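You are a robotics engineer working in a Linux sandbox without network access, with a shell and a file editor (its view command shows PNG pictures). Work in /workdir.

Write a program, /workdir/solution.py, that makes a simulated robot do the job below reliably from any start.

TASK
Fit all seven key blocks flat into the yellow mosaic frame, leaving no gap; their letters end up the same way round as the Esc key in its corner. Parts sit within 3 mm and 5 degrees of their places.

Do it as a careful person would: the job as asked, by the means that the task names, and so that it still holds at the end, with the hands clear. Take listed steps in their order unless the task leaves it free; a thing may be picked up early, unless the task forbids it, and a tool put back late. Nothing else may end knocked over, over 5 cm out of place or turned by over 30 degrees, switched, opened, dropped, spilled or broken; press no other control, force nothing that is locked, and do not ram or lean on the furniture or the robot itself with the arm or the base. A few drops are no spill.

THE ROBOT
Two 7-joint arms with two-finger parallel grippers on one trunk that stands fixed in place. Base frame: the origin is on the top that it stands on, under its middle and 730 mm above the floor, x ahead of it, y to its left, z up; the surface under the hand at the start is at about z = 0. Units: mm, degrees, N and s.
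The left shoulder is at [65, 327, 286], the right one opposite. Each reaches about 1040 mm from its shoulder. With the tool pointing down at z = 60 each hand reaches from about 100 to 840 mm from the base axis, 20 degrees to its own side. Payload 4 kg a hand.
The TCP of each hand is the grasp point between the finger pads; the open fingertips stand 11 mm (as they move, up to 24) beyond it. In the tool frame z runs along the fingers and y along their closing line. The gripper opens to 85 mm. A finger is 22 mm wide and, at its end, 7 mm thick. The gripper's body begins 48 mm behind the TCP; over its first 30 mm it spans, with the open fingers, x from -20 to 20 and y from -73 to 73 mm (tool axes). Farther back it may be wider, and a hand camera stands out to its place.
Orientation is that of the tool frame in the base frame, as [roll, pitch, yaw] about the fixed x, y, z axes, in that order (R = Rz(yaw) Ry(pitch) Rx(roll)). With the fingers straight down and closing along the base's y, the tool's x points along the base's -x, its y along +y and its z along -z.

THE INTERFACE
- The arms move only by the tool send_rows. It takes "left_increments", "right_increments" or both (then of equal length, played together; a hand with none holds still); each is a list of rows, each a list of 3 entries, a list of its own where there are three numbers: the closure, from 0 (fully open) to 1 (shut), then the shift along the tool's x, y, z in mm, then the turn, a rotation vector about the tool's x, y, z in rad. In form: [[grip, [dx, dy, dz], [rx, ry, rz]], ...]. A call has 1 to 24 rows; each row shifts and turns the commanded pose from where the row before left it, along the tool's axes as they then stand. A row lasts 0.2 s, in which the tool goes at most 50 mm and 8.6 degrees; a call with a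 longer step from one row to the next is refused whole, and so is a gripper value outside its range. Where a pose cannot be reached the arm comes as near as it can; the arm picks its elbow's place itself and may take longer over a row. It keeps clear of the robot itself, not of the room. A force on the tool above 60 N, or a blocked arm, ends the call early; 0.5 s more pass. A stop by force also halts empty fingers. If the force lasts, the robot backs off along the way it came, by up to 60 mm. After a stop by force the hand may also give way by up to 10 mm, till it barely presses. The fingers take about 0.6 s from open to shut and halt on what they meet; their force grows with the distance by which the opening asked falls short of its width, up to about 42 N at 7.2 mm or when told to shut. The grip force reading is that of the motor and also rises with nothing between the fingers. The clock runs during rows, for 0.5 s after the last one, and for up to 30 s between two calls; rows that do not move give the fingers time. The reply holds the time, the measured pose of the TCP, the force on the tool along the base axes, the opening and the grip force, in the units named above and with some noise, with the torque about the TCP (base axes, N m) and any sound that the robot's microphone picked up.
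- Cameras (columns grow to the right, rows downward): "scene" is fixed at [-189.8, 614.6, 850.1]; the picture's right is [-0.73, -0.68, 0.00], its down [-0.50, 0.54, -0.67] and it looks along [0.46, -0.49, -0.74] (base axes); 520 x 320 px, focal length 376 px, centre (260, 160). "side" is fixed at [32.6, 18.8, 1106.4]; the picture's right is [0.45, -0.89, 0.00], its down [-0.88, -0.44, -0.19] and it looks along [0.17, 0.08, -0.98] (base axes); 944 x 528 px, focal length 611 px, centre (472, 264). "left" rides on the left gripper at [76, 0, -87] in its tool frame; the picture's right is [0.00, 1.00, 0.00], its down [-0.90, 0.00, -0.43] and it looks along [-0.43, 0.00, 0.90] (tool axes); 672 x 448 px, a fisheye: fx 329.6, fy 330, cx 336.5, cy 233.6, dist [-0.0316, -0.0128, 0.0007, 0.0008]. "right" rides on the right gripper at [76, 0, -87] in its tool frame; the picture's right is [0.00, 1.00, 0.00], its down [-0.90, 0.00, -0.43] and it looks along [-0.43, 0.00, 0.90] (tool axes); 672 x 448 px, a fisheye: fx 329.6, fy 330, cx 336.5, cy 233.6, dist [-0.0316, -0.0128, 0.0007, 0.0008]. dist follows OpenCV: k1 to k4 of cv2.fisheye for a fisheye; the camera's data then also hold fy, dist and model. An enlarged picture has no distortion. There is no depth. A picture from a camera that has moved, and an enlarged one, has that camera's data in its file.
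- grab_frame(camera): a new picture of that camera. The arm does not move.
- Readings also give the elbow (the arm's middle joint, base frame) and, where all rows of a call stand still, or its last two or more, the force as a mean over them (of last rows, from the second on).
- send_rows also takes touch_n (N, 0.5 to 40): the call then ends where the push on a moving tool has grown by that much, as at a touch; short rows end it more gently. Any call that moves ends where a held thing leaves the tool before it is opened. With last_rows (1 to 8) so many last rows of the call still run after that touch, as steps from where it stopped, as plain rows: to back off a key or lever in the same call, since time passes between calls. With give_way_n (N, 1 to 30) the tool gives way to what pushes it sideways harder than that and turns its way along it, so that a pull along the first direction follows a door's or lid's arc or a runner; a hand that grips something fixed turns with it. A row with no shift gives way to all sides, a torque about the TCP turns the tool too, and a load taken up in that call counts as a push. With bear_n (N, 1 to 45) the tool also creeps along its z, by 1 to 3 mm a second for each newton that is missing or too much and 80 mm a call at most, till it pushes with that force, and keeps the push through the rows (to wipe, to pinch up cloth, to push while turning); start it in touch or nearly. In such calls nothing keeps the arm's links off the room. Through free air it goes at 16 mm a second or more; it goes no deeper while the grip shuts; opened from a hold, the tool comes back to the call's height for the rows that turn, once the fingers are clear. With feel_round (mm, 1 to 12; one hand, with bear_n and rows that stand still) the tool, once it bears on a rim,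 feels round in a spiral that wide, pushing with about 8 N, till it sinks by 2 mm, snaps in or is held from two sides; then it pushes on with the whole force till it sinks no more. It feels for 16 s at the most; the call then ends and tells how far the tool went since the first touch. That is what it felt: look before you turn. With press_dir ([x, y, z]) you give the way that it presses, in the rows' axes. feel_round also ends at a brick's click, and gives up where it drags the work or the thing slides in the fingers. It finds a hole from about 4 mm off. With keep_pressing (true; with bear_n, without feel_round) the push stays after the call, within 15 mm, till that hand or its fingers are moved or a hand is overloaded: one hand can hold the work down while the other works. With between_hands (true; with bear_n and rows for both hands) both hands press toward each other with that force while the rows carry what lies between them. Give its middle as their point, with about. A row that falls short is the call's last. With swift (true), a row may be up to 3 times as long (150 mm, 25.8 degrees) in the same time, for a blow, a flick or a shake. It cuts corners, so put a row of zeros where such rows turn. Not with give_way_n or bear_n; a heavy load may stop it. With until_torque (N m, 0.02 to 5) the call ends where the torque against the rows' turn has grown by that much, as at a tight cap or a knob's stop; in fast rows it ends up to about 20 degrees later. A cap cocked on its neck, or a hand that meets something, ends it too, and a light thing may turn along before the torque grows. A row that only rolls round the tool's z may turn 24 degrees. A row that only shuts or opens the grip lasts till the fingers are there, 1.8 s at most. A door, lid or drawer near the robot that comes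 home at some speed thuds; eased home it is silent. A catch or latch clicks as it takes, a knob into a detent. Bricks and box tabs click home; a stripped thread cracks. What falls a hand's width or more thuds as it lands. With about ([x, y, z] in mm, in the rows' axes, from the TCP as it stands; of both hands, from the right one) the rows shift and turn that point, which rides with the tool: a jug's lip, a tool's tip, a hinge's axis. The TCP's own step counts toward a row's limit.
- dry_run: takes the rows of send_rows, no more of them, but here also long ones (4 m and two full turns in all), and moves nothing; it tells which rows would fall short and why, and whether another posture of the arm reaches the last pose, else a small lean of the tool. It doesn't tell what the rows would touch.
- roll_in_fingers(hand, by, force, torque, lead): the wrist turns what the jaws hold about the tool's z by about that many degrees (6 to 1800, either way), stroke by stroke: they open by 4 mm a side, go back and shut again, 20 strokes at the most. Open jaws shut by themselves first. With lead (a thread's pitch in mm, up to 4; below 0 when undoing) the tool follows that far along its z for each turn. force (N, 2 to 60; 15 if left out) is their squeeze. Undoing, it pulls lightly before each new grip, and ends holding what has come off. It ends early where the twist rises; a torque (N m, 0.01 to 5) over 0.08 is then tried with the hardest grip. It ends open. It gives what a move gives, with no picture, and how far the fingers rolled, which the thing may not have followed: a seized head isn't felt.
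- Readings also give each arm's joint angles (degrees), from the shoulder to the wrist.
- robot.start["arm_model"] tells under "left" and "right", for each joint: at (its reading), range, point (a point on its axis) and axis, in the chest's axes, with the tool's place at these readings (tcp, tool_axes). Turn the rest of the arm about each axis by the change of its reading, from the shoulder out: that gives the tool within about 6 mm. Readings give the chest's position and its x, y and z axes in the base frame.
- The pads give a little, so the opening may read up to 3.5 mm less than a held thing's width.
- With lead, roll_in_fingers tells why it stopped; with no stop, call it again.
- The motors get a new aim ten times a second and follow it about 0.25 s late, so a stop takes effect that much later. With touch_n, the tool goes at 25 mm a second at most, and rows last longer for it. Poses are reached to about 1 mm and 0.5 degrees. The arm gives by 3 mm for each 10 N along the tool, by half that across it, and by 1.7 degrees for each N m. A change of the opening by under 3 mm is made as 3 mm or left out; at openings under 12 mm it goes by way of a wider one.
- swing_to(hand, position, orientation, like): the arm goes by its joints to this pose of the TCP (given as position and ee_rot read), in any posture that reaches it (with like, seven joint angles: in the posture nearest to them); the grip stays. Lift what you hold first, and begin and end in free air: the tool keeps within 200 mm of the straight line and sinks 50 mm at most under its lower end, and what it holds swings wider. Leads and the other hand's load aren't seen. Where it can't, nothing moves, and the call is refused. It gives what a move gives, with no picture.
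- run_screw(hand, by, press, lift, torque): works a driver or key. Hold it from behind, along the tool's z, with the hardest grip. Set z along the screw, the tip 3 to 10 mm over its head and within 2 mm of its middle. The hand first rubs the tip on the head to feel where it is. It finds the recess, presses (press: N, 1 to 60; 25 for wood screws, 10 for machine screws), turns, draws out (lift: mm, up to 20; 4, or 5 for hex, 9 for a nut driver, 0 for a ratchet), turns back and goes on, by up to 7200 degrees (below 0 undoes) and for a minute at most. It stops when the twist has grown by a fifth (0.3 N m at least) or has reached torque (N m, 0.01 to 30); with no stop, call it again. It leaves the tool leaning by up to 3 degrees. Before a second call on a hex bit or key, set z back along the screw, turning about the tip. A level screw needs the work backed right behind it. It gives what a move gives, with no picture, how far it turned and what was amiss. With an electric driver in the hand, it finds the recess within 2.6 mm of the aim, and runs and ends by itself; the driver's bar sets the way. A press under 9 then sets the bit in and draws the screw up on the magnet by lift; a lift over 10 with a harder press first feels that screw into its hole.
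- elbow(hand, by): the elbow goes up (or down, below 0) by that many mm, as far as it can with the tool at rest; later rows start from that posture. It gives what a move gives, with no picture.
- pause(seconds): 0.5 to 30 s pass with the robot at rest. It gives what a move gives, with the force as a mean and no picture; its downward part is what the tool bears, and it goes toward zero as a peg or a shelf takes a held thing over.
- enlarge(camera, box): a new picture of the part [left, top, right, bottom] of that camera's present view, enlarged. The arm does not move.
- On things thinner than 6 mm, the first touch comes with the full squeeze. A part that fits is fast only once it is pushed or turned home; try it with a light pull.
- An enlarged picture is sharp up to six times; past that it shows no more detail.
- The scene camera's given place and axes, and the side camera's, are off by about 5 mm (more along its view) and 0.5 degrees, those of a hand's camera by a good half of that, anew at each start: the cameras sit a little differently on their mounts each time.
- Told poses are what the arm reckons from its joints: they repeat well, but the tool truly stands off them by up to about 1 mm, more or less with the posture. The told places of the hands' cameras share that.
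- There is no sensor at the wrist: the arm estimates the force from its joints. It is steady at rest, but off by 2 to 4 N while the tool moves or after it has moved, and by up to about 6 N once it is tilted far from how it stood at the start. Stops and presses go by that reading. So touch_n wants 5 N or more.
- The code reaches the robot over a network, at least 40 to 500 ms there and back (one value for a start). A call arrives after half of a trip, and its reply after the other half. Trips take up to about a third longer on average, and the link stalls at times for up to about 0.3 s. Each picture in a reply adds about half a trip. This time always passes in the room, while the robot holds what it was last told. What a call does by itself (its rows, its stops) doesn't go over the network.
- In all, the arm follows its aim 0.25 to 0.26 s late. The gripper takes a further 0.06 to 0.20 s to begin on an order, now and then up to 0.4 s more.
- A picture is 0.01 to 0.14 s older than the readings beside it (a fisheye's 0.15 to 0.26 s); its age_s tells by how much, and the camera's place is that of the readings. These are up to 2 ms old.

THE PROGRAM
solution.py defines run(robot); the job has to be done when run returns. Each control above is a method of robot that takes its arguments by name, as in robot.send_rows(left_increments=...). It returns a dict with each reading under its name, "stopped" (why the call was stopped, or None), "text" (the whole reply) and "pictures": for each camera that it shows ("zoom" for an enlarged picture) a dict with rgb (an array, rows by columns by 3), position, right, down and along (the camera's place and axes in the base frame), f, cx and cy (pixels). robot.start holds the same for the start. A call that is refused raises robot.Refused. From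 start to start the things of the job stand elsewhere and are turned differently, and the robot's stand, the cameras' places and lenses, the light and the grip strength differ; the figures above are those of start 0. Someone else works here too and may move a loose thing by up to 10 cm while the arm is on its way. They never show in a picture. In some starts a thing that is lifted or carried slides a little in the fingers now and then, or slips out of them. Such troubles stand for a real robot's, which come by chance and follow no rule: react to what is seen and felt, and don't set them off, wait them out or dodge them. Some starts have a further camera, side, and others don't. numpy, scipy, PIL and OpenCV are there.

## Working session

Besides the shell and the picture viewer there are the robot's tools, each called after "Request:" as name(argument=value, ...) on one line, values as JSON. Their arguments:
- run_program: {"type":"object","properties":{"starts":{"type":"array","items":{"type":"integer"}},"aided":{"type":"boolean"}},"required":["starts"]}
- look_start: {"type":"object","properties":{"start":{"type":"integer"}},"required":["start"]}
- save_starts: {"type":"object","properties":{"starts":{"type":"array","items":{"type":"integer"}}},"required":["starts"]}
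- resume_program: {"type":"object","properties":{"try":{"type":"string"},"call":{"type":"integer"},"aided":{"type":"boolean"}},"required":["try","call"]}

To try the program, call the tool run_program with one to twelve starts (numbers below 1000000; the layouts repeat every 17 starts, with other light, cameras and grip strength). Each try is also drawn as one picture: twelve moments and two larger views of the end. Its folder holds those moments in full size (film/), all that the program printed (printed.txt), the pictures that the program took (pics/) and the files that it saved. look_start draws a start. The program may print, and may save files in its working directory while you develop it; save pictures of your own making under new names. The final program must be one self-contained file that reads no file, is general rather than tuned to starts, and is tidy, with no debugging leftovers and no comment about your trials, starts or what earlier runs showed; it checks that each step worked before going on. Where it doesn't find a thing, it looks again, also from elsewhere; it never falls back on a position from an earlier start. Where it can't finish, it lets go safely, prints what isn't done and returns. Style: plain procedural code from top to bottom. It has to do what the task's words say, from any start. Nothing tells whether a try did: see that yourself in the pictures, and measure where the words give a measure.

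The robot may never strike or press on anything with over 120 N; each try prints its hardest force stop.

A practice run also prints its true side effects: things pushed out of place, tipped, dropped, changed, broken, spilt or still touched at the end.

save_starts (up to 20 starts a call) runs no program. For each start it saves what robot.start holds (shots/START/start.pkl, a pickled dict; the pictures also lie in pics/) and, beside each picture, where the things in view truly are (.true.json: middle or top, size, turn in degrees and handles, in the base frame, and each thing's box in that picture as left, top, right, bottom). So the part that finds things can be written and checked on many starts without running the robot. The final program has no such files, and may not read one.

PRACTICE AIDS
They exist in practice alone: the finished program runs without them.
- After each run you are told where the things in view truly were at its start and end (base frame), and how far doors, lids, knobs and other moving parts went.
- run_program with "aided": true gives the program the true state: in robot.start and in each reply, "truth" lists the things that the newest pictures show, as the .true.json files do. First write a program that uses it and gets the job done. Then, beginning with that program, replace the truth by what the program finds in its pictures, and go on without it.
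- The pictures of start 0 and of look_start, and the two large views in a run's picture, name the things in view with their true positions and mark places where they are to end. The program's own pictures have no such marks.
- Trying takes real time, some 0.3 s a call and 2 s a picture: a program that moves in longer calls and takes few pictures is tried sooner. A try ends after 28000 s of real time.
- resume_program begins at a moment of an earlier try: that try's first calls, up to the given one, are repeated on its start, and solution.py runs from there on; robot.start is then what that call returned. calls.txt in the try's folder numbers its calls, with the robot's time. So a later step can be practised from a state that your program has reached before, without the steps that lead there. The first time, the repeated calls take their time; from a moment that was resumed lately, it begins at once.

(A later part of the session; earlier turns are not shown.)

```bash
cd /workdir; ls; wc -l src/*; cat build.sh; cat src/a_poses.py src/b_shapes.py
```

```text
build.sh
dev
dev2
log.txt
pics
runs
shots
solution.py
src
start0
   73 src/a_poses.py
  150 src/b_shapes.py
  169 src/c_fit.py
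  156 src/d_search.py
  187 src/e_motion.py
  240 src/f_look.py
  164 src/g_plan.py
  271 src/h_act.py
   31 src/z_dev.py
 1441 total
#!/bin/bash
cd /workdir/src
if [ "$1" = final ]; then cat [a-h]_*.py | grep -v '# dev$' > ../solution.py; else cat [a-h]_*.py z_dev.py > ../solution.py; fi
cd /workdir && python -c "import solution" && wc -l solution.py
"""Fits the seven key blocks into the mosaic frame, working from the two hand cameras.

Things are located by fitting their shapes to the edges in enlarged pictures. Each block is taken by
its tall key, measured again in the fingers, lowered into its place by touch, and checked from above.
Units are mm, degrees and N; poses are 4 x 4 matrices in the base frame.
"""
import functools
import itertools

import cv2
import numpy as np
from numpy.linalg import inv, norm
from scipy.ndimage import gaussian_filter1d
from scipy.optimize import least_squares
from scipy.spatial import ConvexHull
from scipy.spatial.transform import Rotation

HANDS = ("left", "right")

state = {}


class Setback(Exception):
    """A step did not work."""


# ---------------------------------------------------------------- poses

def shift(x=0.0, y=0.0, z=0.0):
    pose = np.eye(4)
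    pose[:3, 3] = x, y, z
    return pose


def turn(x=0.0, y=0.0, z=0.0):
    """The turn by a rotation vector."""
    pose = np.eye(4)
    pose[:3, :3] = cv2.Rodrigues(np.radians([x, y, z]))[0]
    return pose


def turn_of(pose):
    return Rotation.from_matrix(pose[:3, :3]).as_rotvec(degrees=True)


def apply(pose, points):
    return np.asarray(points) @ pose[:3, :3].T + pose[:3, 3]


def heading(vector):
    return np.degrees(np.arctan2(vector[1], vector[0]))


def wrap(angle):
    return (angle + 180.0) % 360.0 - 180.0


def tilt_of(pose):
    return np.degrees(np.arccos(np.clip(pose[2, 2], -1, 1)))


def facing(direction):
    """The least turn that makes the z axis point along the direction."""
    axis = np.array([-direction[1], direction[0], 0])
    return turn(*axis / max(norm(axis), 1e-9) * heading([direction[2], norm(axis)]))


def level(pose, height):
    """The pose laid flat at that height."""
    return shift(pose[0, 3], pose[1, 3], height) @ turn(z=heading(pose[:, 0]))


DOWN = turn(x=180)


# ---------------------------------------------------------------- shapes

# The one tiling with all letters upright: (column, row) of each block's keys in the frame, the tall key
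# first. The Esc key is at (0, 0).
LAYOUT = {
    "blue": [(4, 0), (2, 0), (3, 0), (5, 0), (5, 1)],
    "red": [(2, 1), (1, 0), (1, 1), (3, 1), (2, 2)],
    "green": [(1, 3), (0, 1), (0, 2), (1, 2), (1, 4)],
    "grey": [(0, 5), (0, 3), (0, 4), (1, 5), (2, 5)],
    "black": [(5, 3), (5, 2), (4, 3), (5, 4), (5, 5)],
    "orange": [(3, 4), (2, 4), (4, 4), (3, 5), (4, 5)],
    "cream": [(3, 2), (4, 1), (4, 2), (2, 3), (3, 3)],
}
PITCH = 19.05
# Square cross-sections as (half width, height).
BASE_BOTTOM, BASE_TOP = (9.2, 0.4), (9.2, 8.1)
LOW_CAP = [(8.7, 8.1), (6.72, 17.5)]
TALL_CAP = [(8.7, 8.1), (7.9, 15.5), (7.9, 30.8), (7.25, 32.65)]
FRAME_HALF, WELL_HALF, WELL_FLOOR, ESC_OFFSET = 79.45, 57.79, 11.3, 48.0
WELL_TOP, RIM = (WELL_HALF, 20.7), (59.38, 22.35)
SQUARE = np.array([[1, 1], [-1, 1], [-1, -1], [1, -1]])


def ring(centre, half, z):
    return np.column_stack([centre + SQUARE * half, np.full(4, z)])


def ring_edges(corners):
    return list(zip(corners, np.roll(corners, -1, axis=0)))


def planes_of(lower, upper):
    """The six planes (outward normal, offset) of the solid between two rings."""
    sides = np.cross(np.roll(lower, -1, axis=0) - lower, upper - lower)
    normals = np.vstack([sides / norm(sides, axis=1, keepdims=True), [[0, 0, -1], [0, 0, 1]]])
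    points = np.vstack([lower, lower[:1], upper[:1]])
    return np.column_stack([normals, -(normals * points).sum(axis=1)])


def make_model(solids, edges=None, spacing=4.0):
    """A shape as convex solids, with points spread along its edges."""
    if edges is None:
        edges = [edge for lower, upper in solids for edge in ring_edges(lower) + ring_edges(upper) + list(zip(lower, upper))]
    points, tangents = [], []
    for start, end in edges:
        count = max(1, round(norm(end - start) / spacing))
        points += [start + (end - start) * (k + 0.5) / count for k in range(count)]
        tangents += [(end - start) / norm(end - start)] * count
    return dict(planes=np.array([planes_of(*solid) for solid in solids]), corners=np.array(solids).reshape(-1, 3),
                points=np.array(points), tangents=np.array(tangents))


def key_cap(centre, sections):
    rings = [ring(centre, half, z) for half, z in sections]
    solids = list(zip(rings, rings[1:]))
    slopes = [edge for lower, upper in solids[:2] for edge in zip(lower, upper)]
    return solids, ring_edges(rings[0]) + ring_edges(rings[-1]) + slopes


def block_model(name, spacing):
    """A block about the middle of its tall key's underside: x to the right, y up the letters."""
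    cells = [(column - LAYOUT[name][0][0], LAYOUT[name][0][1] - row) for column, row in LAYOUT[name]]
    keys = np.multiply(cells, PITCH)
    solids, edges, paint = [], [], []
    for cell, centre in zip(cells, keys):
        sections = TALL_CAP if cell == (0, 0) else LOW_CAP
        cap_solids, cap_edges = key_cap(centre, sections)
        joined = np.array([[(cell[0] + x, cell[1]) in cells, (cell[0], cell[1] + y) in cells] for x, y in SQUARE])
        lower, upper = (ring(centre, np.where(joined, PITCH - half, half), z) for half, z in (BASE_BOTTOM, BASE_TOP))
        solids += cap_solids + [(lower, upper)]
        edges += cap_edges + [edge for k, edge in enumerate(zip(lower, upper)) if not joined[k].any()]
        edges += [edge for k, edge in enumerate(ring_edges(lower)) if not joined[k, (k + 1) % 2]]
        paint += list(ring(centre, 5.3, sections[-1][1]))
        paint += [sum(edge) / 2 for z in range(13, int(sections[-1][1]), 7) for edge in ring_edges(ring(centre, 8.2, z))]
    model = make_model(solids, edges, spacing)
    model.update(keys=keys, paint=np.array(paint), parts=norm(model["points"][:, None, :2] - keys, axis=2).argmin(axis=1))
    return model


def frame_model():
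    """The frame about the middle of its underside, with the Esc key at -x, +y."""
    esc = np.array([-ESC_OFFSET, ESC_OFFSET])
    solids, edges = key_cap(esc, [(half, WELL_FLOOR + z) for half, z in LOW_CAP])
    solids.append([ring(esc, half, WELL_FLOOR + z) for half, z in (BASE_BOTTOM, BASE_TOP)])
    solids.append([ring(0, FRAME_HALF, 0), ring(0, FRAME_HALF, WELL_FLOOR)])
    for yaw, sections in itertools.product((0, 90, 180, 270), (((WELL_HALF, 0), WELL_TOP), (WELL_TOP, RIM))):
        solids.append([apply(turn(z=yaw), ring([(FRAME_HALF + inner) / 2, 0], [(FRAME_HALF - inner) / 2, FRAME_HALF], z))
                       for inner, z in sections])
    for half, z in ((FRAME_HALF, 0), (FRAME_HALF, RIM[1]), RIM, WELL_TOP, (WELL_HALF, WELL_FLOOR)):
        edges += ring_edges(ring(0, half, z))
    model = make_model(solids, edges)
    model.update(parts=np.int_(abs(model["points"][:, :2] - esc).max(axis=1) < 9))
    return model


def fingertip(opening):
    """How far the fingertips stand beyond the TCP."""
    return np.interp(opening, [17, 30, 43, 60, 85], [24.3, 23.6, 22.3, 19.3, 11.2])


def finger_solids(opening):
    """The pads, their brackets, the links and the palm, in the tool frame."""
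    tip, pad = fingertip(opening), opening / 2
    solids = [[ring(0, [40, 48], -130), ring(0, [20, 40], -48)]]
    for side, sections in itertools.product((-1, 1), (
            ((11, pad, pad + 7.5, tip - 38), (11, pad, pad + 7.5, tip)),
            ((13.5, pad + 1, pad + 24, tip - 60), (13.5, pad + 1, pad + 14, tip - 11)),
            ((20, 5, 73, -78), (15, pad + 5, pad + 32, tip - 42)))):
        solids.append([ring([0, side * (near + far) / 2], [half, (far - near) / 2], z) for half, near, far, z in sections])
    return solids


@functools.cache
def hand_model(opening):
    """The fingers with the wrist and what is mounted on it."""
    mounted = [[ring([x, 0], half, back), ring([x, 0], half, front)] for x, half, back, front in (
        (0, 46, -340, -130), (55, [25, 48], -160, -115), (72, [28, 16], -115, -80), (-52, [14, 22], -115, -68))]
    return make_model(finger_solids(opening) + mounted, spacing=5.0)


KEY_WIDTH = 2 * TALL_CAP[1][0]
FULL_OPENING, LEAVING_OPENING, TAKING_PLAY = 85.0, 23.0, 16.0
BLOCKS = {name: block_model(name, 3.0) for name in LAYOUT}
COARSE_BLOCKS = {name: block_model(name, 6.0) for name in LAYOUT}
FRAME = frame_model()


def middle_of(model, pose):
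    return apply(pose, model["corners"].mean(axis=0))


def lowest_of(model, pose):
    return apply(pose, model["corners"])[:, 2].min()


def gap_between(model, pose, other):
    return norm(apply(pose, model["corners"]) - apply(other, model["corners"]), axis=1).max()


def touching(model, pose, other, other_pose, margin):
    """Whether two shapes come nearer to each other than the margin."""
    relative = inv(other_pose) @ pose
    for points, solid in ((apply(relative, model["points"]), other), (apply(inv(relative), other["points"]), model)):
        points = points[((points > solid["corners"].min(axis=0) - margin)
                         & (points < solid["corners"].max(axis=0) + margin)).all(axis=1)]
        if (solid["planes"][..., :3] @ points.T + solid["planes"][..., 3:] < margin).all(axis=1).any():
            return True
    return False
```

```bash
cd /workdir; cat src/c_fit.py src/d_search.py src/e_motion.py
```

```text
# ---------------------------------------------------------------- fitting a shape to a picture

# A small change of a pose is a shift and a turn; the turn counts as the way that a point goes at LEVER mm.
LEVER = 30.0
ANY_CHANGE = np.eye(6)
FLAT_CHANGE = ANY_CHANGE[:, [0, 1, 2, 5]]


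def changes_of(pose):
    """The shifts along and the turns about the pose's own axes."""
    return np.kron(np.eye(2), pose[:3, :3])


def make_view(picture, correction=np.eye(4)):
    """A picture with its camera: the pose as told, and as corrected."""
    told = shift(*picture["position"])
    told[:3, :3] = Rotation.from_matrix(np.column_stack([picture["right"], picture["down"], picture["along"]])).as_matrix()
    return dict(told=told, camera=told @ correction, image=picture["rgb"].astype(np.float32), blurred={},
                focal=np.array([picture["f"], picture.get("fy", picture["f"])]),
                centre=np.array([picture["cx"], picture["cy"]]), fisheye=picture.get("dist"))


def project(view, points):
    """Pixel indices (column, row) of points."""
    local = apply(inv(view["camera"]), points)
    if view["fisheye"] is None:
        flat = local[..., :2] / np.maximum(local[..., 2:], 1.0)
    else:
        radius = norm(local[..., :2], axis=-1, keepdims=True) + 1e-9
        angle = np.arctan2(radius, local[..., 2:])
        flat = local[..., :2] / radius * angle * np.polyval([*view["fisheye"][::-1], 1], angle ** 2)
    return flat * view["focal"] + view["centre"] - 0.5


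def pixels_per_mm(view, point):
    return view["focal"][0] / norm(point - view["camera"][:3, 3])


def in_picture(view, pixels):
    return ((pixels > 4) & (pixels < np.array(view["image"].shape[1::-1]) - 4)).all(axis=-1)


def sample(view, pixels, blur):
    """The colours at a two-dimensional array of pixels, blurred by about so many pixels."""
    grade = max(0, round(2 * np.log2(blur / 0.7)))
    if grade not in view["blurred"]:
        view["blurred"][grade] = cv2.GaussianBlur(view["image"], (0, 0), 0.7 * 2 ** (grade / 2))
    return cv2.remap(view["blurred"][grade], pixels.astype(np.float32), None, cv2.INTER_LINEAR,
                     borderMode=cv2.BORDER_REPLICATE)


def hidden(points, eye, planes, slack):
    """Which points one of the solids, shrunk by the slack, hides from the eye."""
    normals = np.float32(planes[..., :3].reshape(-1, 3))
    depth = normals @ np.float32(points.T) + np.float32(planes[..., 3].reshape(-1, 1) + slack)
    slope = normals @ np.float32(eye - points).T + np.float32(1e-9)
    crossing = (-depth / slope).reshape(len(planes), 6, len(points))
    entering = (slope < 0).reshape(crossing.shape)
    enter = np.where(entering, crossing, 0).max(axis=1)
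    leave = np.where(entering, 1, crossing).min(axis=1)
    return (np.maximum(enter, 0) < leave).any(axis=0)


def visible(view, model, pose, points):
    """The indices of those of the model's points that the picture shows."""
    eye = view["camera"][:3, 3]
    index = np.flatnonzero(in_picture(view, project(view, apply(pose, points)))
                           & ~hidden(points, apply(inv(pose), eye), model["planes"], 0.15))
    return index[~hidden(apply(pose, points[index]), eye, view["cover"], -0.4)]


def edge_evidence(view, model, pose, step, count):
    """For the visible edge points: their indices, how a small change of the pose moves them across their edges,
    and the contrast at each of so many steps to either side."""
    index = visible(view, model, pose, model["points"])
    points, middle = apply(pose, model["points"][index]), middle_of(model, pose)
    pixels = project(view, points)
    along = project(view, points + model["tangents"][index] @ pose[:3, :3].T) - pixels
    keep = norm(along, axis=1) > 0.3 * pixels_per_mm(view, middle)
    if not keep.any():
        return index[keep], np.zeros((0, 6)), np.zeros((0, 2 * count + 3))
    index, points, pixels, along = index[keep], points[keep], pixels[keep], along[keep]
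    normals = along[:, ::-1] * [1, -1] / norm(along, axis=1, keepdims=True)
    pull = np.stack([((project(view, points + way) - pixels) * normals).sum(axis=1) for way in np.eye(3)], axis=1)
    across = pixels[:, None] + np.arange(-count - 3, count + 4)[:, None] * step * normals[:, None]
    colours = sum(sample(view, across + k * along[:, None], step) for k in (-1.2, -0.6, 0, 0.6, 1.2)) / 5
    light = gaussian_filter1d(norm(colours, axis=2), 6, mode="nearest")[:, 2:-2] + 60
    return index, np.hstack([pull, np.cross(points - middle, pull) / LEVER]), norm(colours[:, 4:] - colours[:, :-4], axis=2) / light


def edge_strengths(views, model, pose, step, count):
    """The evidence of all views together, with the strength of an edge at each step."""
    index, slopes, contrast = map(np.concatenate, zip(*(edge_evidence(view, model, pose, step, count) for view in views)))
    middle = contrast[:, 1:-1]
    peak = (middle >= contrast[:, :-2]) & (middle > contrast[:, 2:])
    return index, slopes, contrast, peak * middle ** 2 / (middle ** 2 + 0.05 ** 2)


def changed(model, pose, change):
    middle = middle_of(model, pose)
    return shift(*middle + change[:3]) @ turn(*np.degrees(change[3:] / LEVER)) @ shift(*-middle) @ pose


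def fit_pose(views, model, pose, free=ANY_CHANGE, reaches=(1.2, 0.8, 0.5)):
    """Pull the model's edges onto those in the pictures. Gives the pose and its support: the share of edges met,
    on the whole and in the weakest part."""
    scale = pixels_per_mm(views[0], middle_of(model, pose))
    for reach in np.maximum(np.repeat(reaches, 2) * scale, 1.8):
        step = max(0.6, reach / 7)
        count = int(np.ceil(reach / step))
        index, slopes, contrast, strength = edge_strengths(views, model, pose, step, count)
        if len(index) < 30:
            return pose, 0.0
        steps, rows = np.arange(-count, count + 1) * step, np.arange(len(index))
        best = (strength * (1 + np.minimum(contrast[:, 1:-1], 0.4)) * np.exp(-(steps / reach) ** 2)).argmax(axis=1)
        before, peak, after = (contrast[rows, best + k] for k in range(3))
        between = (before - after) / np.minimum(2 * (before + after) - 4 * peak, -1e-6)
        misses = offsets = steps[best] + step * np.clip(between, -0.5, 0.5)
        strength, slopes = strength[rows, best], slopes @ free
        for _ in range(4):
            weighted = slopes.T * strength / (1 + (misses / (0.35 * reach)) ** 2) ** 2
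            change = np.linalg.solve(weighted @ slopes + 0.01 * scale ** 2 * np.eye(len(weighted)), weighted @ offsets)
            misses = offsets - slopes @ change
        pose = changed(model, pose, free @ change)
    met = strength * np.exp(-(misses / max(0.4 * scale, 1.2)) ** 2)
    parts = model["parts"][index]
    by_part = (np.bincount(parts, met) + 4 * met.mean()) / (np.bincount(parts) + 4)
    return pose, (met.mean() + by_part.min()) / 2


def rival_poses(views, model, pose, free):
    """Other poses nearby that meet many edges, found by a swarm that climbs the edges' strength."""
    scale = pixels_per_mm(views[0], middle_of(model, pose))
    step = max(0.6, 0.2 * scale)
    reach = int(6 * scale / step)
    index, slopes, _, strength = edge_strengths(views, model, pose, step, reach)
    if len(index) < 30:
        return []
    slopes, rows = slopes @ free / step, np.arange(len(index))
    basis = inv(np.linalg.cholesky(slopes.T @ slopes / len(rows) + 0.01 * np.eye(slopes.shape[1]))).T
    slopes = slopes @ basis
    swarm = np.random.default_rng(0).normal(0, reach / 4 / np.sqrt(len(basis)), (400, len(basis)))
    for width in (3.0, 2.0, 1.3):
        hills = np.minimum(gaussian_filter1d(strength, width) * width * 2.5, 1)
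        rise = np.gradient(hills, axis=1)
        for _ in range(8):
            columns = np.clip(swarm @ slopes.T + reach + 0.5, 0, 2 * reach).astype(int)
            swarm += 2 * width ** 2 * rise[rows, columns] @ slopes / len(rows)
    leaders = []
    for member in swarm[np.argsort(-hills[rows, columns].sum(axis=1))]:
        if len(leaders) < 3 and all(norm(member - leader) > 1.5 for leader in leaders):
            leaders.append(member)
    return [changed(model, pose, free @ basis @ leader) for leader in leaders]


def best_fit(views, model, poses, free=ANY_CHANGE):
    """The best fit at or near any of the poses, and its support."""
    fits = sorted((fit_pose(views, model, pose, free) for pose in poses), key=lambda fit: -fit[1])
    best, seeds = fits[0], [pose for pose, _ in fits[:2]]
    for _ in range(4):
        rivals = [fit_pose(views, model, rival, free, (0.8, 0.5))
                  for seed in seeds for rival in rival_poses(views, model, seed, free)]
        last, best = best, max(rivals + [best], key=lambda fit: fit[1])
        if best[1] < last[1] + 0.01:
            break
        seeds = [best[0]]
    return best


# ---------------------------------------------------------------- telling a block in any attitude

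# Red less green and green less blue, over the brightness; black, grey and cream are all plain.
TINTS = {"red": (0.56, 0.04), "orange": (0.41, 0.2), "green": (-0.3, 0.3), "blue": (-0.12, -0.2), "plain": (0.07, 0.09)}
DIRECTIONS, CELL, HALF_CELLS, LEEWAY = 12, 1.5, 56, 16


def has_colour(view, name, pose):
    """Whether the keys show the block's colour, as far as they show at all."""
    model = BLOCKS[name]
    points = model["paint"][visible(view, model, pose, model["paint"])]
    if len(points) < 4:
        return True
    colours = sample(view, project(view, apply(pose, points))[None], 1)[0]
    tint = np.median(-np.diff(colours, axis=1) / (colours.max(axis=1, keepdims=True) + 20), axis=0)
    return min(TINTS, key=lambda kind: norm(tint - TINTS[kind])) == (name if name in TINTS else "plain")


def edge_tensor(colours):
    """Each cell's squared contrast, and the same times the cosine and sine of twice its direction."""
    light = norm(colours, axis=2, keepdims=True) + 60
    across, down = (cv2.Sobel(colours, -1, *order, scale=0.25) / light for order in ((1, 0), (0, 1)))
    return [part.sum(axis=2) for part in (across ** 2 + down ** 2, across ** 2 - down ** 2, 2 * across * down)]


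def edge_maps(view, plane):
    """How much edge of each direction there is in the cells of a square patch of the plane."""
    steps = (np.arange(3 * (2 * HALF_CELLS + 1)) - 3 * HALF_CELLS - 1) * CELL / 3
    pixels = project(view, apply(plane, np.stack(np.meshgrid(steps, steps, [0]), axis=-1)[:, :, 0]))
    patch = sample(view, pixels, 0.3 * pixels_per_mm(view, plane[:3, 3]))
    total, cosine, sine = (cv2.GaussianBlur(part, (0, 0), 1.0) for part in edge_tensor(patch))
    strength = np.hypot(cosine, sine) / (total + 0.05 ** 2) * in_picture(view, pixels)
    maps = [strength * np.exp(-5 - 5 * np.cos(np.arctan2(sine, cosine) - 2 * np.pi * k / DIRECTIONS)) for k in range(DIRECTIONS)]
    maps = np.array([cv2.GaussianBlur(cv2.dilate(one, np.ones((3, 3))), (0, 0), 1.5)[1::3, 1::3] for one in maps])
    return np.uint8(100 + 150 * (maps - 0.6 * maps.mean(axis=0)))


def sphere_points(count):
    heights = 1 - (2 * np.arange(count) + 1) / count
    angles = np.arange(count) * np.pi * (3 - np.sqrt(5))
    return np.column_stack([np.sqrt(1 - heights ** 2) * np.cos(angles), np.sqrt(1 - heights ** 2) * np.sin(angles), heights])


def likely_poses(view, name, spot, upright):
    """The few poses of the block near the spot, upright or else, whose edges agree best with the picture."""
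    model = COARSE_BLOCKS[name]
    middle, ray = model["corners"].mean(axis=0), spot - view["camera"][:3, 3]
    plane = shift(*spot) @ facing(ray)
    size = 2 * LEEWAY + 1
    windows = np.lib.stride_tricks.sliding_window_view(edge_maps(view, plane), (size, size), axis=(1, 2))
    rolls = np.arange(0, 360, 6)
    spins = np.exp(1j * np.radians(rolls))
    found = []
    for direction in sphere_points(340):
        aspect = inv(facing(direction)) @ shift(*-middle)
        up = (complex(*aspect[:2, 2]) * spins * complex(*plane[2, :2]).conjugate()).real + aspect[2, 2] * plane[2, 2]
        wanted = (up > np.cos(np.radians(30))) == upright
        if not wanted.any():
            continue
        seen = ~hidden(model["points"], middle - direction * norm(ray), model["planes"], 0.15)
        ends = apply(aspect, [model["points"][seen], (model["points"] + model["tangents"])[seen]])
        flat = (ends[..., 0] + 1j * ends[..., 1]) / (1 + ends[..., 2] / norm(ray))
        long = abs(flat[1] - flat[0]) > 0.45
        cells, angles = flat[0, long] / CELL, np.angle(flat[1] - flat[0], deg=True)[long]
        for roll, spin in zip(rolls[wanted], spins[wanted]):
            rows, columns = (np.clip(np.round(part).astype(int) + HALF_CELLS - LEEWAY, 0, windows.shape[1] - 1)
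                             for part in ((cells * spin).imag, (cells * spin).real))
            directions = np.round((angles + roll) * DIRECTIONS / 180).astype(int) % DIRECTIONS
            scores = windows[directions, rows, columns].sum(axis=0, dtype=np.uint16)
            found.append((int(scores.max()) - 115 * len(cells), scores.argmax(), roll, aspect))
    poses = []
    for _, best, roll, aspect in sorted(found, key=lambda entry: -entry[0])[:200]:
        row, column = divmod(best, size)
        pose = plane @ shift((column - LEEWAY) * CELL, (row - LEEWAY) * CELL) @ turn(z=roll) @ aspect
        if len(poses) < 5 and all(gap_between(model, pose, other) > 7 for other in poses):
            poses.append(pose)
    return poses


def at_rest(model, pose):
    """The pose that a block tips into on a level surface."""
    middle = middle_of(model, pose)
    corners, down = apply(pose, model["corners"]) - middle, np.array([0.0, 0.0, -1.0])
    for _ in range(300):
        foot = corners[(corners @ down).argmax()]
        lever = foot - (foot @ down) * down
        down -= 0.02 * lever / (norm(lever) + 1e-9)
        down /= norm(down)
    faces = ConvexHull(corners).equations[:, :3]
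    rest = shift(*middle) @ inv(facing(-faces[(faces @ down).argmax()])) @ shift(*-middle) @ pose
    return shift(z=lowest_of(model, pose) - lowest_of(model, rest)) @ rest


# ---------------------------------------------------------------- maps of the table, from wide pictures

MAP_CELL, MAP_HEIGHT = 2.5, 20.0
MAP_GRID = np.stack(np.meshgrid(np.arange(-100, 950, MAP_CELL), np.arange(-900, 900, MAP_CELL), [MAP_HEIGHT],
                                indexing="ij"), axis=-1)[:, :, 0]


def map_cell(points):
    return np.int32(np.round((points[..., :2] - MAP_GRID[0, 0, :2]) / MAP_CELL))


def shrunk(mask, radius):
    return cv2.distanceTransform(np.uint8(mask), cv2.DIST_L2, 3) * MAP_CELL > radius


def table_map(view):
    """The picture laid out on the table, and which of its cells the camera really saw."""
    pixels, rays = project(view, MAP_GRID), apply(inv(view["camera"]), MAP_GRID)
    fingers = hidden(MAP_GRID[::4, ::4].reshape(-1, 3), view["camera"][:3, 3], view["cover"], -3)
    fingers = fingers.reshape(pixels[::4, ::4].shape[:2]).repeat(4, axis=0).repeat(4, axis=1)
    return sample(view, pixels, 0.7), shrunk(in_picture(view, pixels) & (rays[..., 2] > 0.62 * norm(rays, axis=2)) & ~fingers, 6)


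def covered_by(view, corners):
    """The cells of the map that a thing with these corners covers in the view, with a border."""
    eye = view["camera"][:3, 3]
    cells = map_cell(eye + (corners - eye) * (eye[2] - MAP_HEIGHT) / np.maximum(eye[2] - corners[:, 2:], 40))
    cover = cv2.fillConvexPoly(np.zeros(MAP_GRID.shape[:2], np.uint8), cv2.convexHull(cells[:, ::-1].copy()), 1)
    return ~shrunk(cover == 0, 10)


def frame_guess(colours, seen):
    """Where a yellow square ring shows best in the map, but for quarter turns."""
    red, green, blue = np.moveaxis(colours, 2, 0)
    yellow = np.float32((np.minimum(red, green) - blue) / (np.maximum(red, green) + 20))
    yellow[~seen] = np.median(yellow[seen])
    steps = np.arange(-54, 55) * MAP_CELL
    square = np.stack(np.meshgrid(steps, steps, [0], indexing="ij"), axis=-1)[:, :, 0]
    guesses = []
    for yaw in range(0, 90, 5):
        beyond = abs(apply(turn(z=-yaw), square)).max(axis=2) - (FRAME_HALF + RIM[0]) / 2
        rim, inside, outside = (cv2.filter2D(yellow, -1, np.float32(band / band.sum()))
                                for band in (abs(beyond) < 8, abs(beyond + 19) < 6, abs(beyond - 21) < 7))
        score = rim - np.maximum(inside, outside)
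        guesses.append((score.max(), shift(*MAP_GRID.reshape(-1, 3)[score.argmax(), :2]) @ turn(z=yaw)))
    return max(guesses, key=lambda guess: guess[0])[1]


def busiest_spot(colours, unexplained, whole):
    """The middle of the patch where edges of two directions lie densest, as on a key block; or None."""
    parts = edge_tensor(colours)
    total, cosine, sine = (cv2.GaussianBlur(part * unexplained / (parts[0] + 0.15 ** 2), (0, 0), 3) for part in parts)
    busy = cv2.GaussianBlur(total - np.hypot(cosine, sine), (0, 0), 4)
    peak = np.unravel_index((busy * whole).argmax(), busy.shape)
    if busy[peak] < 0.21:
        return None
    spot = MAP_GRID[peak]
    for _ in range(3):
        patch = (norm(MAP_GRID - spot, axis=2) < 48) & (busy > 0.4 * busy[peak])
        spot = MAP_GRID[patch].mean(axis=0)
    return spot


# ---------------------------------------------------------------- moving the arms

UPPER_ARM, FOREARM, WRIST_TO_TCP = 421.0, 314.3, 309.5
CARRY_HEIGHT = 58.0


def tool_pose(hand):
    pose = shift(*state["reading"][hand + "_position"])
    pose[:3, :3] = Rotation.from_euler("xyz", state["reading"][hand + "_ee_rot"], degrees=True).as_matrix()
    return pose


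def wrist_of(hand, tool):
    """The wrist, seen from the shoulder."""
    return apply(tool, [0, 0, -WRIST_TO_TCP]) - state["shoulder"][hand]


def posture(hand, tool):
    """The joint angles that give this tool pose with the elbow up."""
    wrist = wrist_of(hand, tool)
    elbow = np.arccos(np.clip((wrist @ wrist - UPPER_ARM ** 2 - FOREARM ** 2) / (2 * UPPER_ARM * FOREARM), -1, 1))
    raised = heading([wrist[2], norm(wrist[:2])]) - heading([UPPER_ARM + FOREARM * np.cos(elbow), FOREARM * np.sin(elbow)])
    rest = inv(turn(z=heading(wrist)) @ turn(y=raised + np.degrees(elbow))) @ tool @ turn(z=180)
    roll, bend, spin = heading(rest[:2, 2]), tilt_of(rest), heading([-rest[2, 0], rest[2, 1]])
    if abs(roll) > 90:
        roll, bend, spin = wrap(roll + 180), -bend, wrap(spin + 180)
    side = 1 if hand == "left" else -1
    return np.array([-side * heading(wrist), raised, 0, np.degrees(elbow), side * roll, bend, side * spin])


def to_polar(hand, tool):
    """Bearing and distance of the wrist from the shoulder, height of the TCP, two leans and the tool's spin."""
    wrist = wrist_of(hand, tool)
    upright = turn(z=-heading(wrist)) @ tool @ DOWN
    lean = facing(upright[:3, 2])
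    return np.array([heading(wrist), norm(wrist[:2]), tool[2, 3], *turn_of(lean)[:2], heading((inv(lean) @ upright)[:, 0])])


def from_polar(hand, polar):
    bearing, distance, height, lean_x, lean_y, spin = polar
    tool = (shift(*state["shoulder"][hand]) @ turn(z=bearing) @ shift(x=distance)
            @ turn(lean_x, lean_y) @ turn(z=spin) @ DOWN @ shift(z=WRIST_TO_TCP))
    tool[2, 3] = height
    return tool


def lifted(tool, load=None):
    """The tool pose, raised till the hand and its load (name, pose in the tool frame) clear all on the table."""
    lowest = min(lowest_of(hand_model(opening), tool) for opening in (KEY_WIDTH, FULL_OPENING))
    if load is not None:
        lowest = min(lowest, lowest_of(BLOCKS[load[0]], tool @ load[1]))
    return shift(z=max(0.0, CARRY_HEIGHT - lowest)) @ tool


def line(start, goal, step=42.0):
    """Poses along the straight way, a row apart."""
    way, twist = goal[:3, 3] - start[:3, 3], turn_of(inv(start) @ goal)
    count = int(max(norm(way) / step, norm(twist) / 7.5)) + 1
    return [shift(*way * k / count) @ start @ turn(*twist * k / count) for k in range(1, count + 1)]


def arc(hand, start, goal, load=None):
    """Poses along a way round the shoulder, clear of the table, that keeps the last joint off its limits."""
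    first, last = to_polar(hand, start), to_polar(hand, goal)
    count = 1
    while True:
        poses = [lifted(from_polar(hand, polar), load) for polar in np.linspace(first, last, count + 1)]
        if all(len(line(*pair)) == 1 for pair in zip(poses, poses[1:])):
            return line(start, poses[0]) + poses[1:]
        count += 1 + count // 8


def rows_of(hand, start, poses):
    steps = [inv(before) @ after for before, after in zip([start] + poses, poses)]
    closure = 1 - state["opening"][hand] / FULL_OPENING
    return {hand + "_increments": [[closure, step[:3, 3].tolist(), np.radians(turn_of(step)).tolist()] for step in steps]}


def follow(hand, poses, **options):
    """Send the hand through the poses and let it come to rest; tells whether it went all the way."""
    poses = poses + poses[-1:]
    for first in range(0, len(poses), 24):
        part = poses[first:first + 24]
        state["reading"] = state["robot"].send_rows(**rows_of(hand, state["aim"][hand], part), **options)
        state["aim"][hand] = part[-1]
        error = inv(part[-1]) @ tool_pose(hand)
        show(hand, len(part), options)  # dev
        if state["reading"]["stopped"] or norm(error[:3, 3]) > 10 or norm(turn_of(error)) > 3:
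            state["aim"][hand] = tool_pose(hand)
            return False
    return True


def can_follow(hand, poses):
    """Whether the robot itself finds the way open."""
    stride = len(poses) // 24 + 1
    try:
        reply = state["robot"].dry_run(**rows_of(hand, state["aim"][hand], poses[::-stride][::-1]))
    except state["robot"].Refused as refusal:  # dev
        log("dry run refused", refusal); return True  # dev
    except state["robot"].Refused:
        return True
    log("dry run", reply["text"][:200])  # dev
    return "fall short" not in reply["text"]


def move(hand, poses):
    if not follow(hand, poses):
        raise Setback(state["reading"]["stopped"] or "the arm fell short")


def travel(hand, goal):
    move(hand, arc(hand, state["aim"][hand], goal, state["load"]))


def rise(hand):
    move(hand, line(state["aim"][hand], lifted(state["aim"][hand], state["load"])))


def feel_to(hand, *goals, force=8.0):
    """Go slowly through the goals from where the tool is measured to be; tells whether it came through untouched."""
    state["aim"][hand] = tool_pose(hand)
    return follow(hand, [pose for pair in zip([tool_pose(hand), *goals], goals) for pose in line(*pair, 4.0)], touch_n=force)


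def set_opening(hand, opening):
    state["opening"][hand] = opening
    move(hand, [state["aim"][hand]])


def straighten(hand):
    """Bring the arm into its elbow-up posture with the tool where it is."""
    tool = state["aim"][hand]
    angles = Rotation.from_matrix(tool[:3, :3]).as_euler("xyz", degrees=True)
    state["reading"] = state["robot"].swing_to(hand=hand, position=tool[:3, 3].tolist(), orientation=angles.tolist(),
                                               like=posture(hand, tool).tolist())
    show(hand, "swing", {})  # dev
    if state["reading"]["stopped"]:
        state["aim"][hand] = tool_pose(hand)
        raise Setback(state["reading"]["stopped"])


def strain(hand, tool):
    """How awkward a tool pose is for the arm; infinite out of reach, at the robot's body or toward the walls."""
    reach, spin = norm(wrist_of(hand, tool)), abs(to_polar(hand, tool)[5])
    bend = posture(hand, tool)[5]
    corners = apply(tool, hand_model(KEY_WIDTH)["corners"])[:, :2]
    if (not 252 < reach < 725 or spin > 168 or abs(bend) > 110
            or (state["room"] is not None and (corners @ state["room"][:, :2].T + state["room"][:, 2]).max() > 150)
            or min(norm(corners - post, axis=1).min() for post in state["posts"]) < 60):
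        return np.inf
    return max(0, 280 - reach) / 4 + max(0, reach - 680) / 4 + max(0, spin - 140) / 4 + max(0, 5 - bend) / 4


def view_pose(hand, target, spin, height, sides=(0,)):
    """A tool pose from which the camera sees the target past the fingers, also after these shifts along its y."""
    bearing = heading(target - state["shoulder"][hand])
    options = []
    for lean, veer, tried in itertools.product((0, 8, -8, 16, -16, 26, -26), (0, 60, -60), (spin, 0, 90, -90, 135, -135)):
        tool = shift(*target) @ turn(z=bearing + veer) @ turn(y=lean) @ turn(z=tried - veer) @ DOWN @ shift(-15, 0, -height)
        cost = max(strain(hand, tool @ shift(y=side)) for side in sides)
        options.append((cost + abs(lean) + abs(tried - spin) / 10 + abs(veer) / 20, tool))
    cost, tool = min(options, key=lambda option: option[0])
    if cost == np.inf:
        raise Setback("the place is out of reach")
    return tool


def two_view_poses(hand, target, height):
    """Tool poses to the left and right of the target, the nearer one first."""
    sides = 0.55 * height, -0.55 * height
    tool = view_pose(hand, target, spin_of(hand), height, sides)
    return sorted((tool @ shift(y=side) for side in sides), key=lambda pose: norm((pose - state["aim"][hand])[:3, 3]))


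def spin_of(hand):
    return to_polar(hand, state["aim"][hand])[5]


def park(hand):
    """Take the hand up and out of the other one's way."""
    away_from = [state["shoulder"][other] for other in HANDS if other != hand]
    away_from += [] if state["frame"] is None else [state["frame"][:3, 3]]
    options = [from_polar(hand, [bearing, 280, 470, 0, 0, np.clip(spin_of(hand), -135, 135)]) for bearing in range(-60, 61, 15)]
    travel(hand, max(options, key=lambda tool: min(norm(tool[:2, 3] - point[:2]) for point in away_from) - strain(hand, tool)))
```

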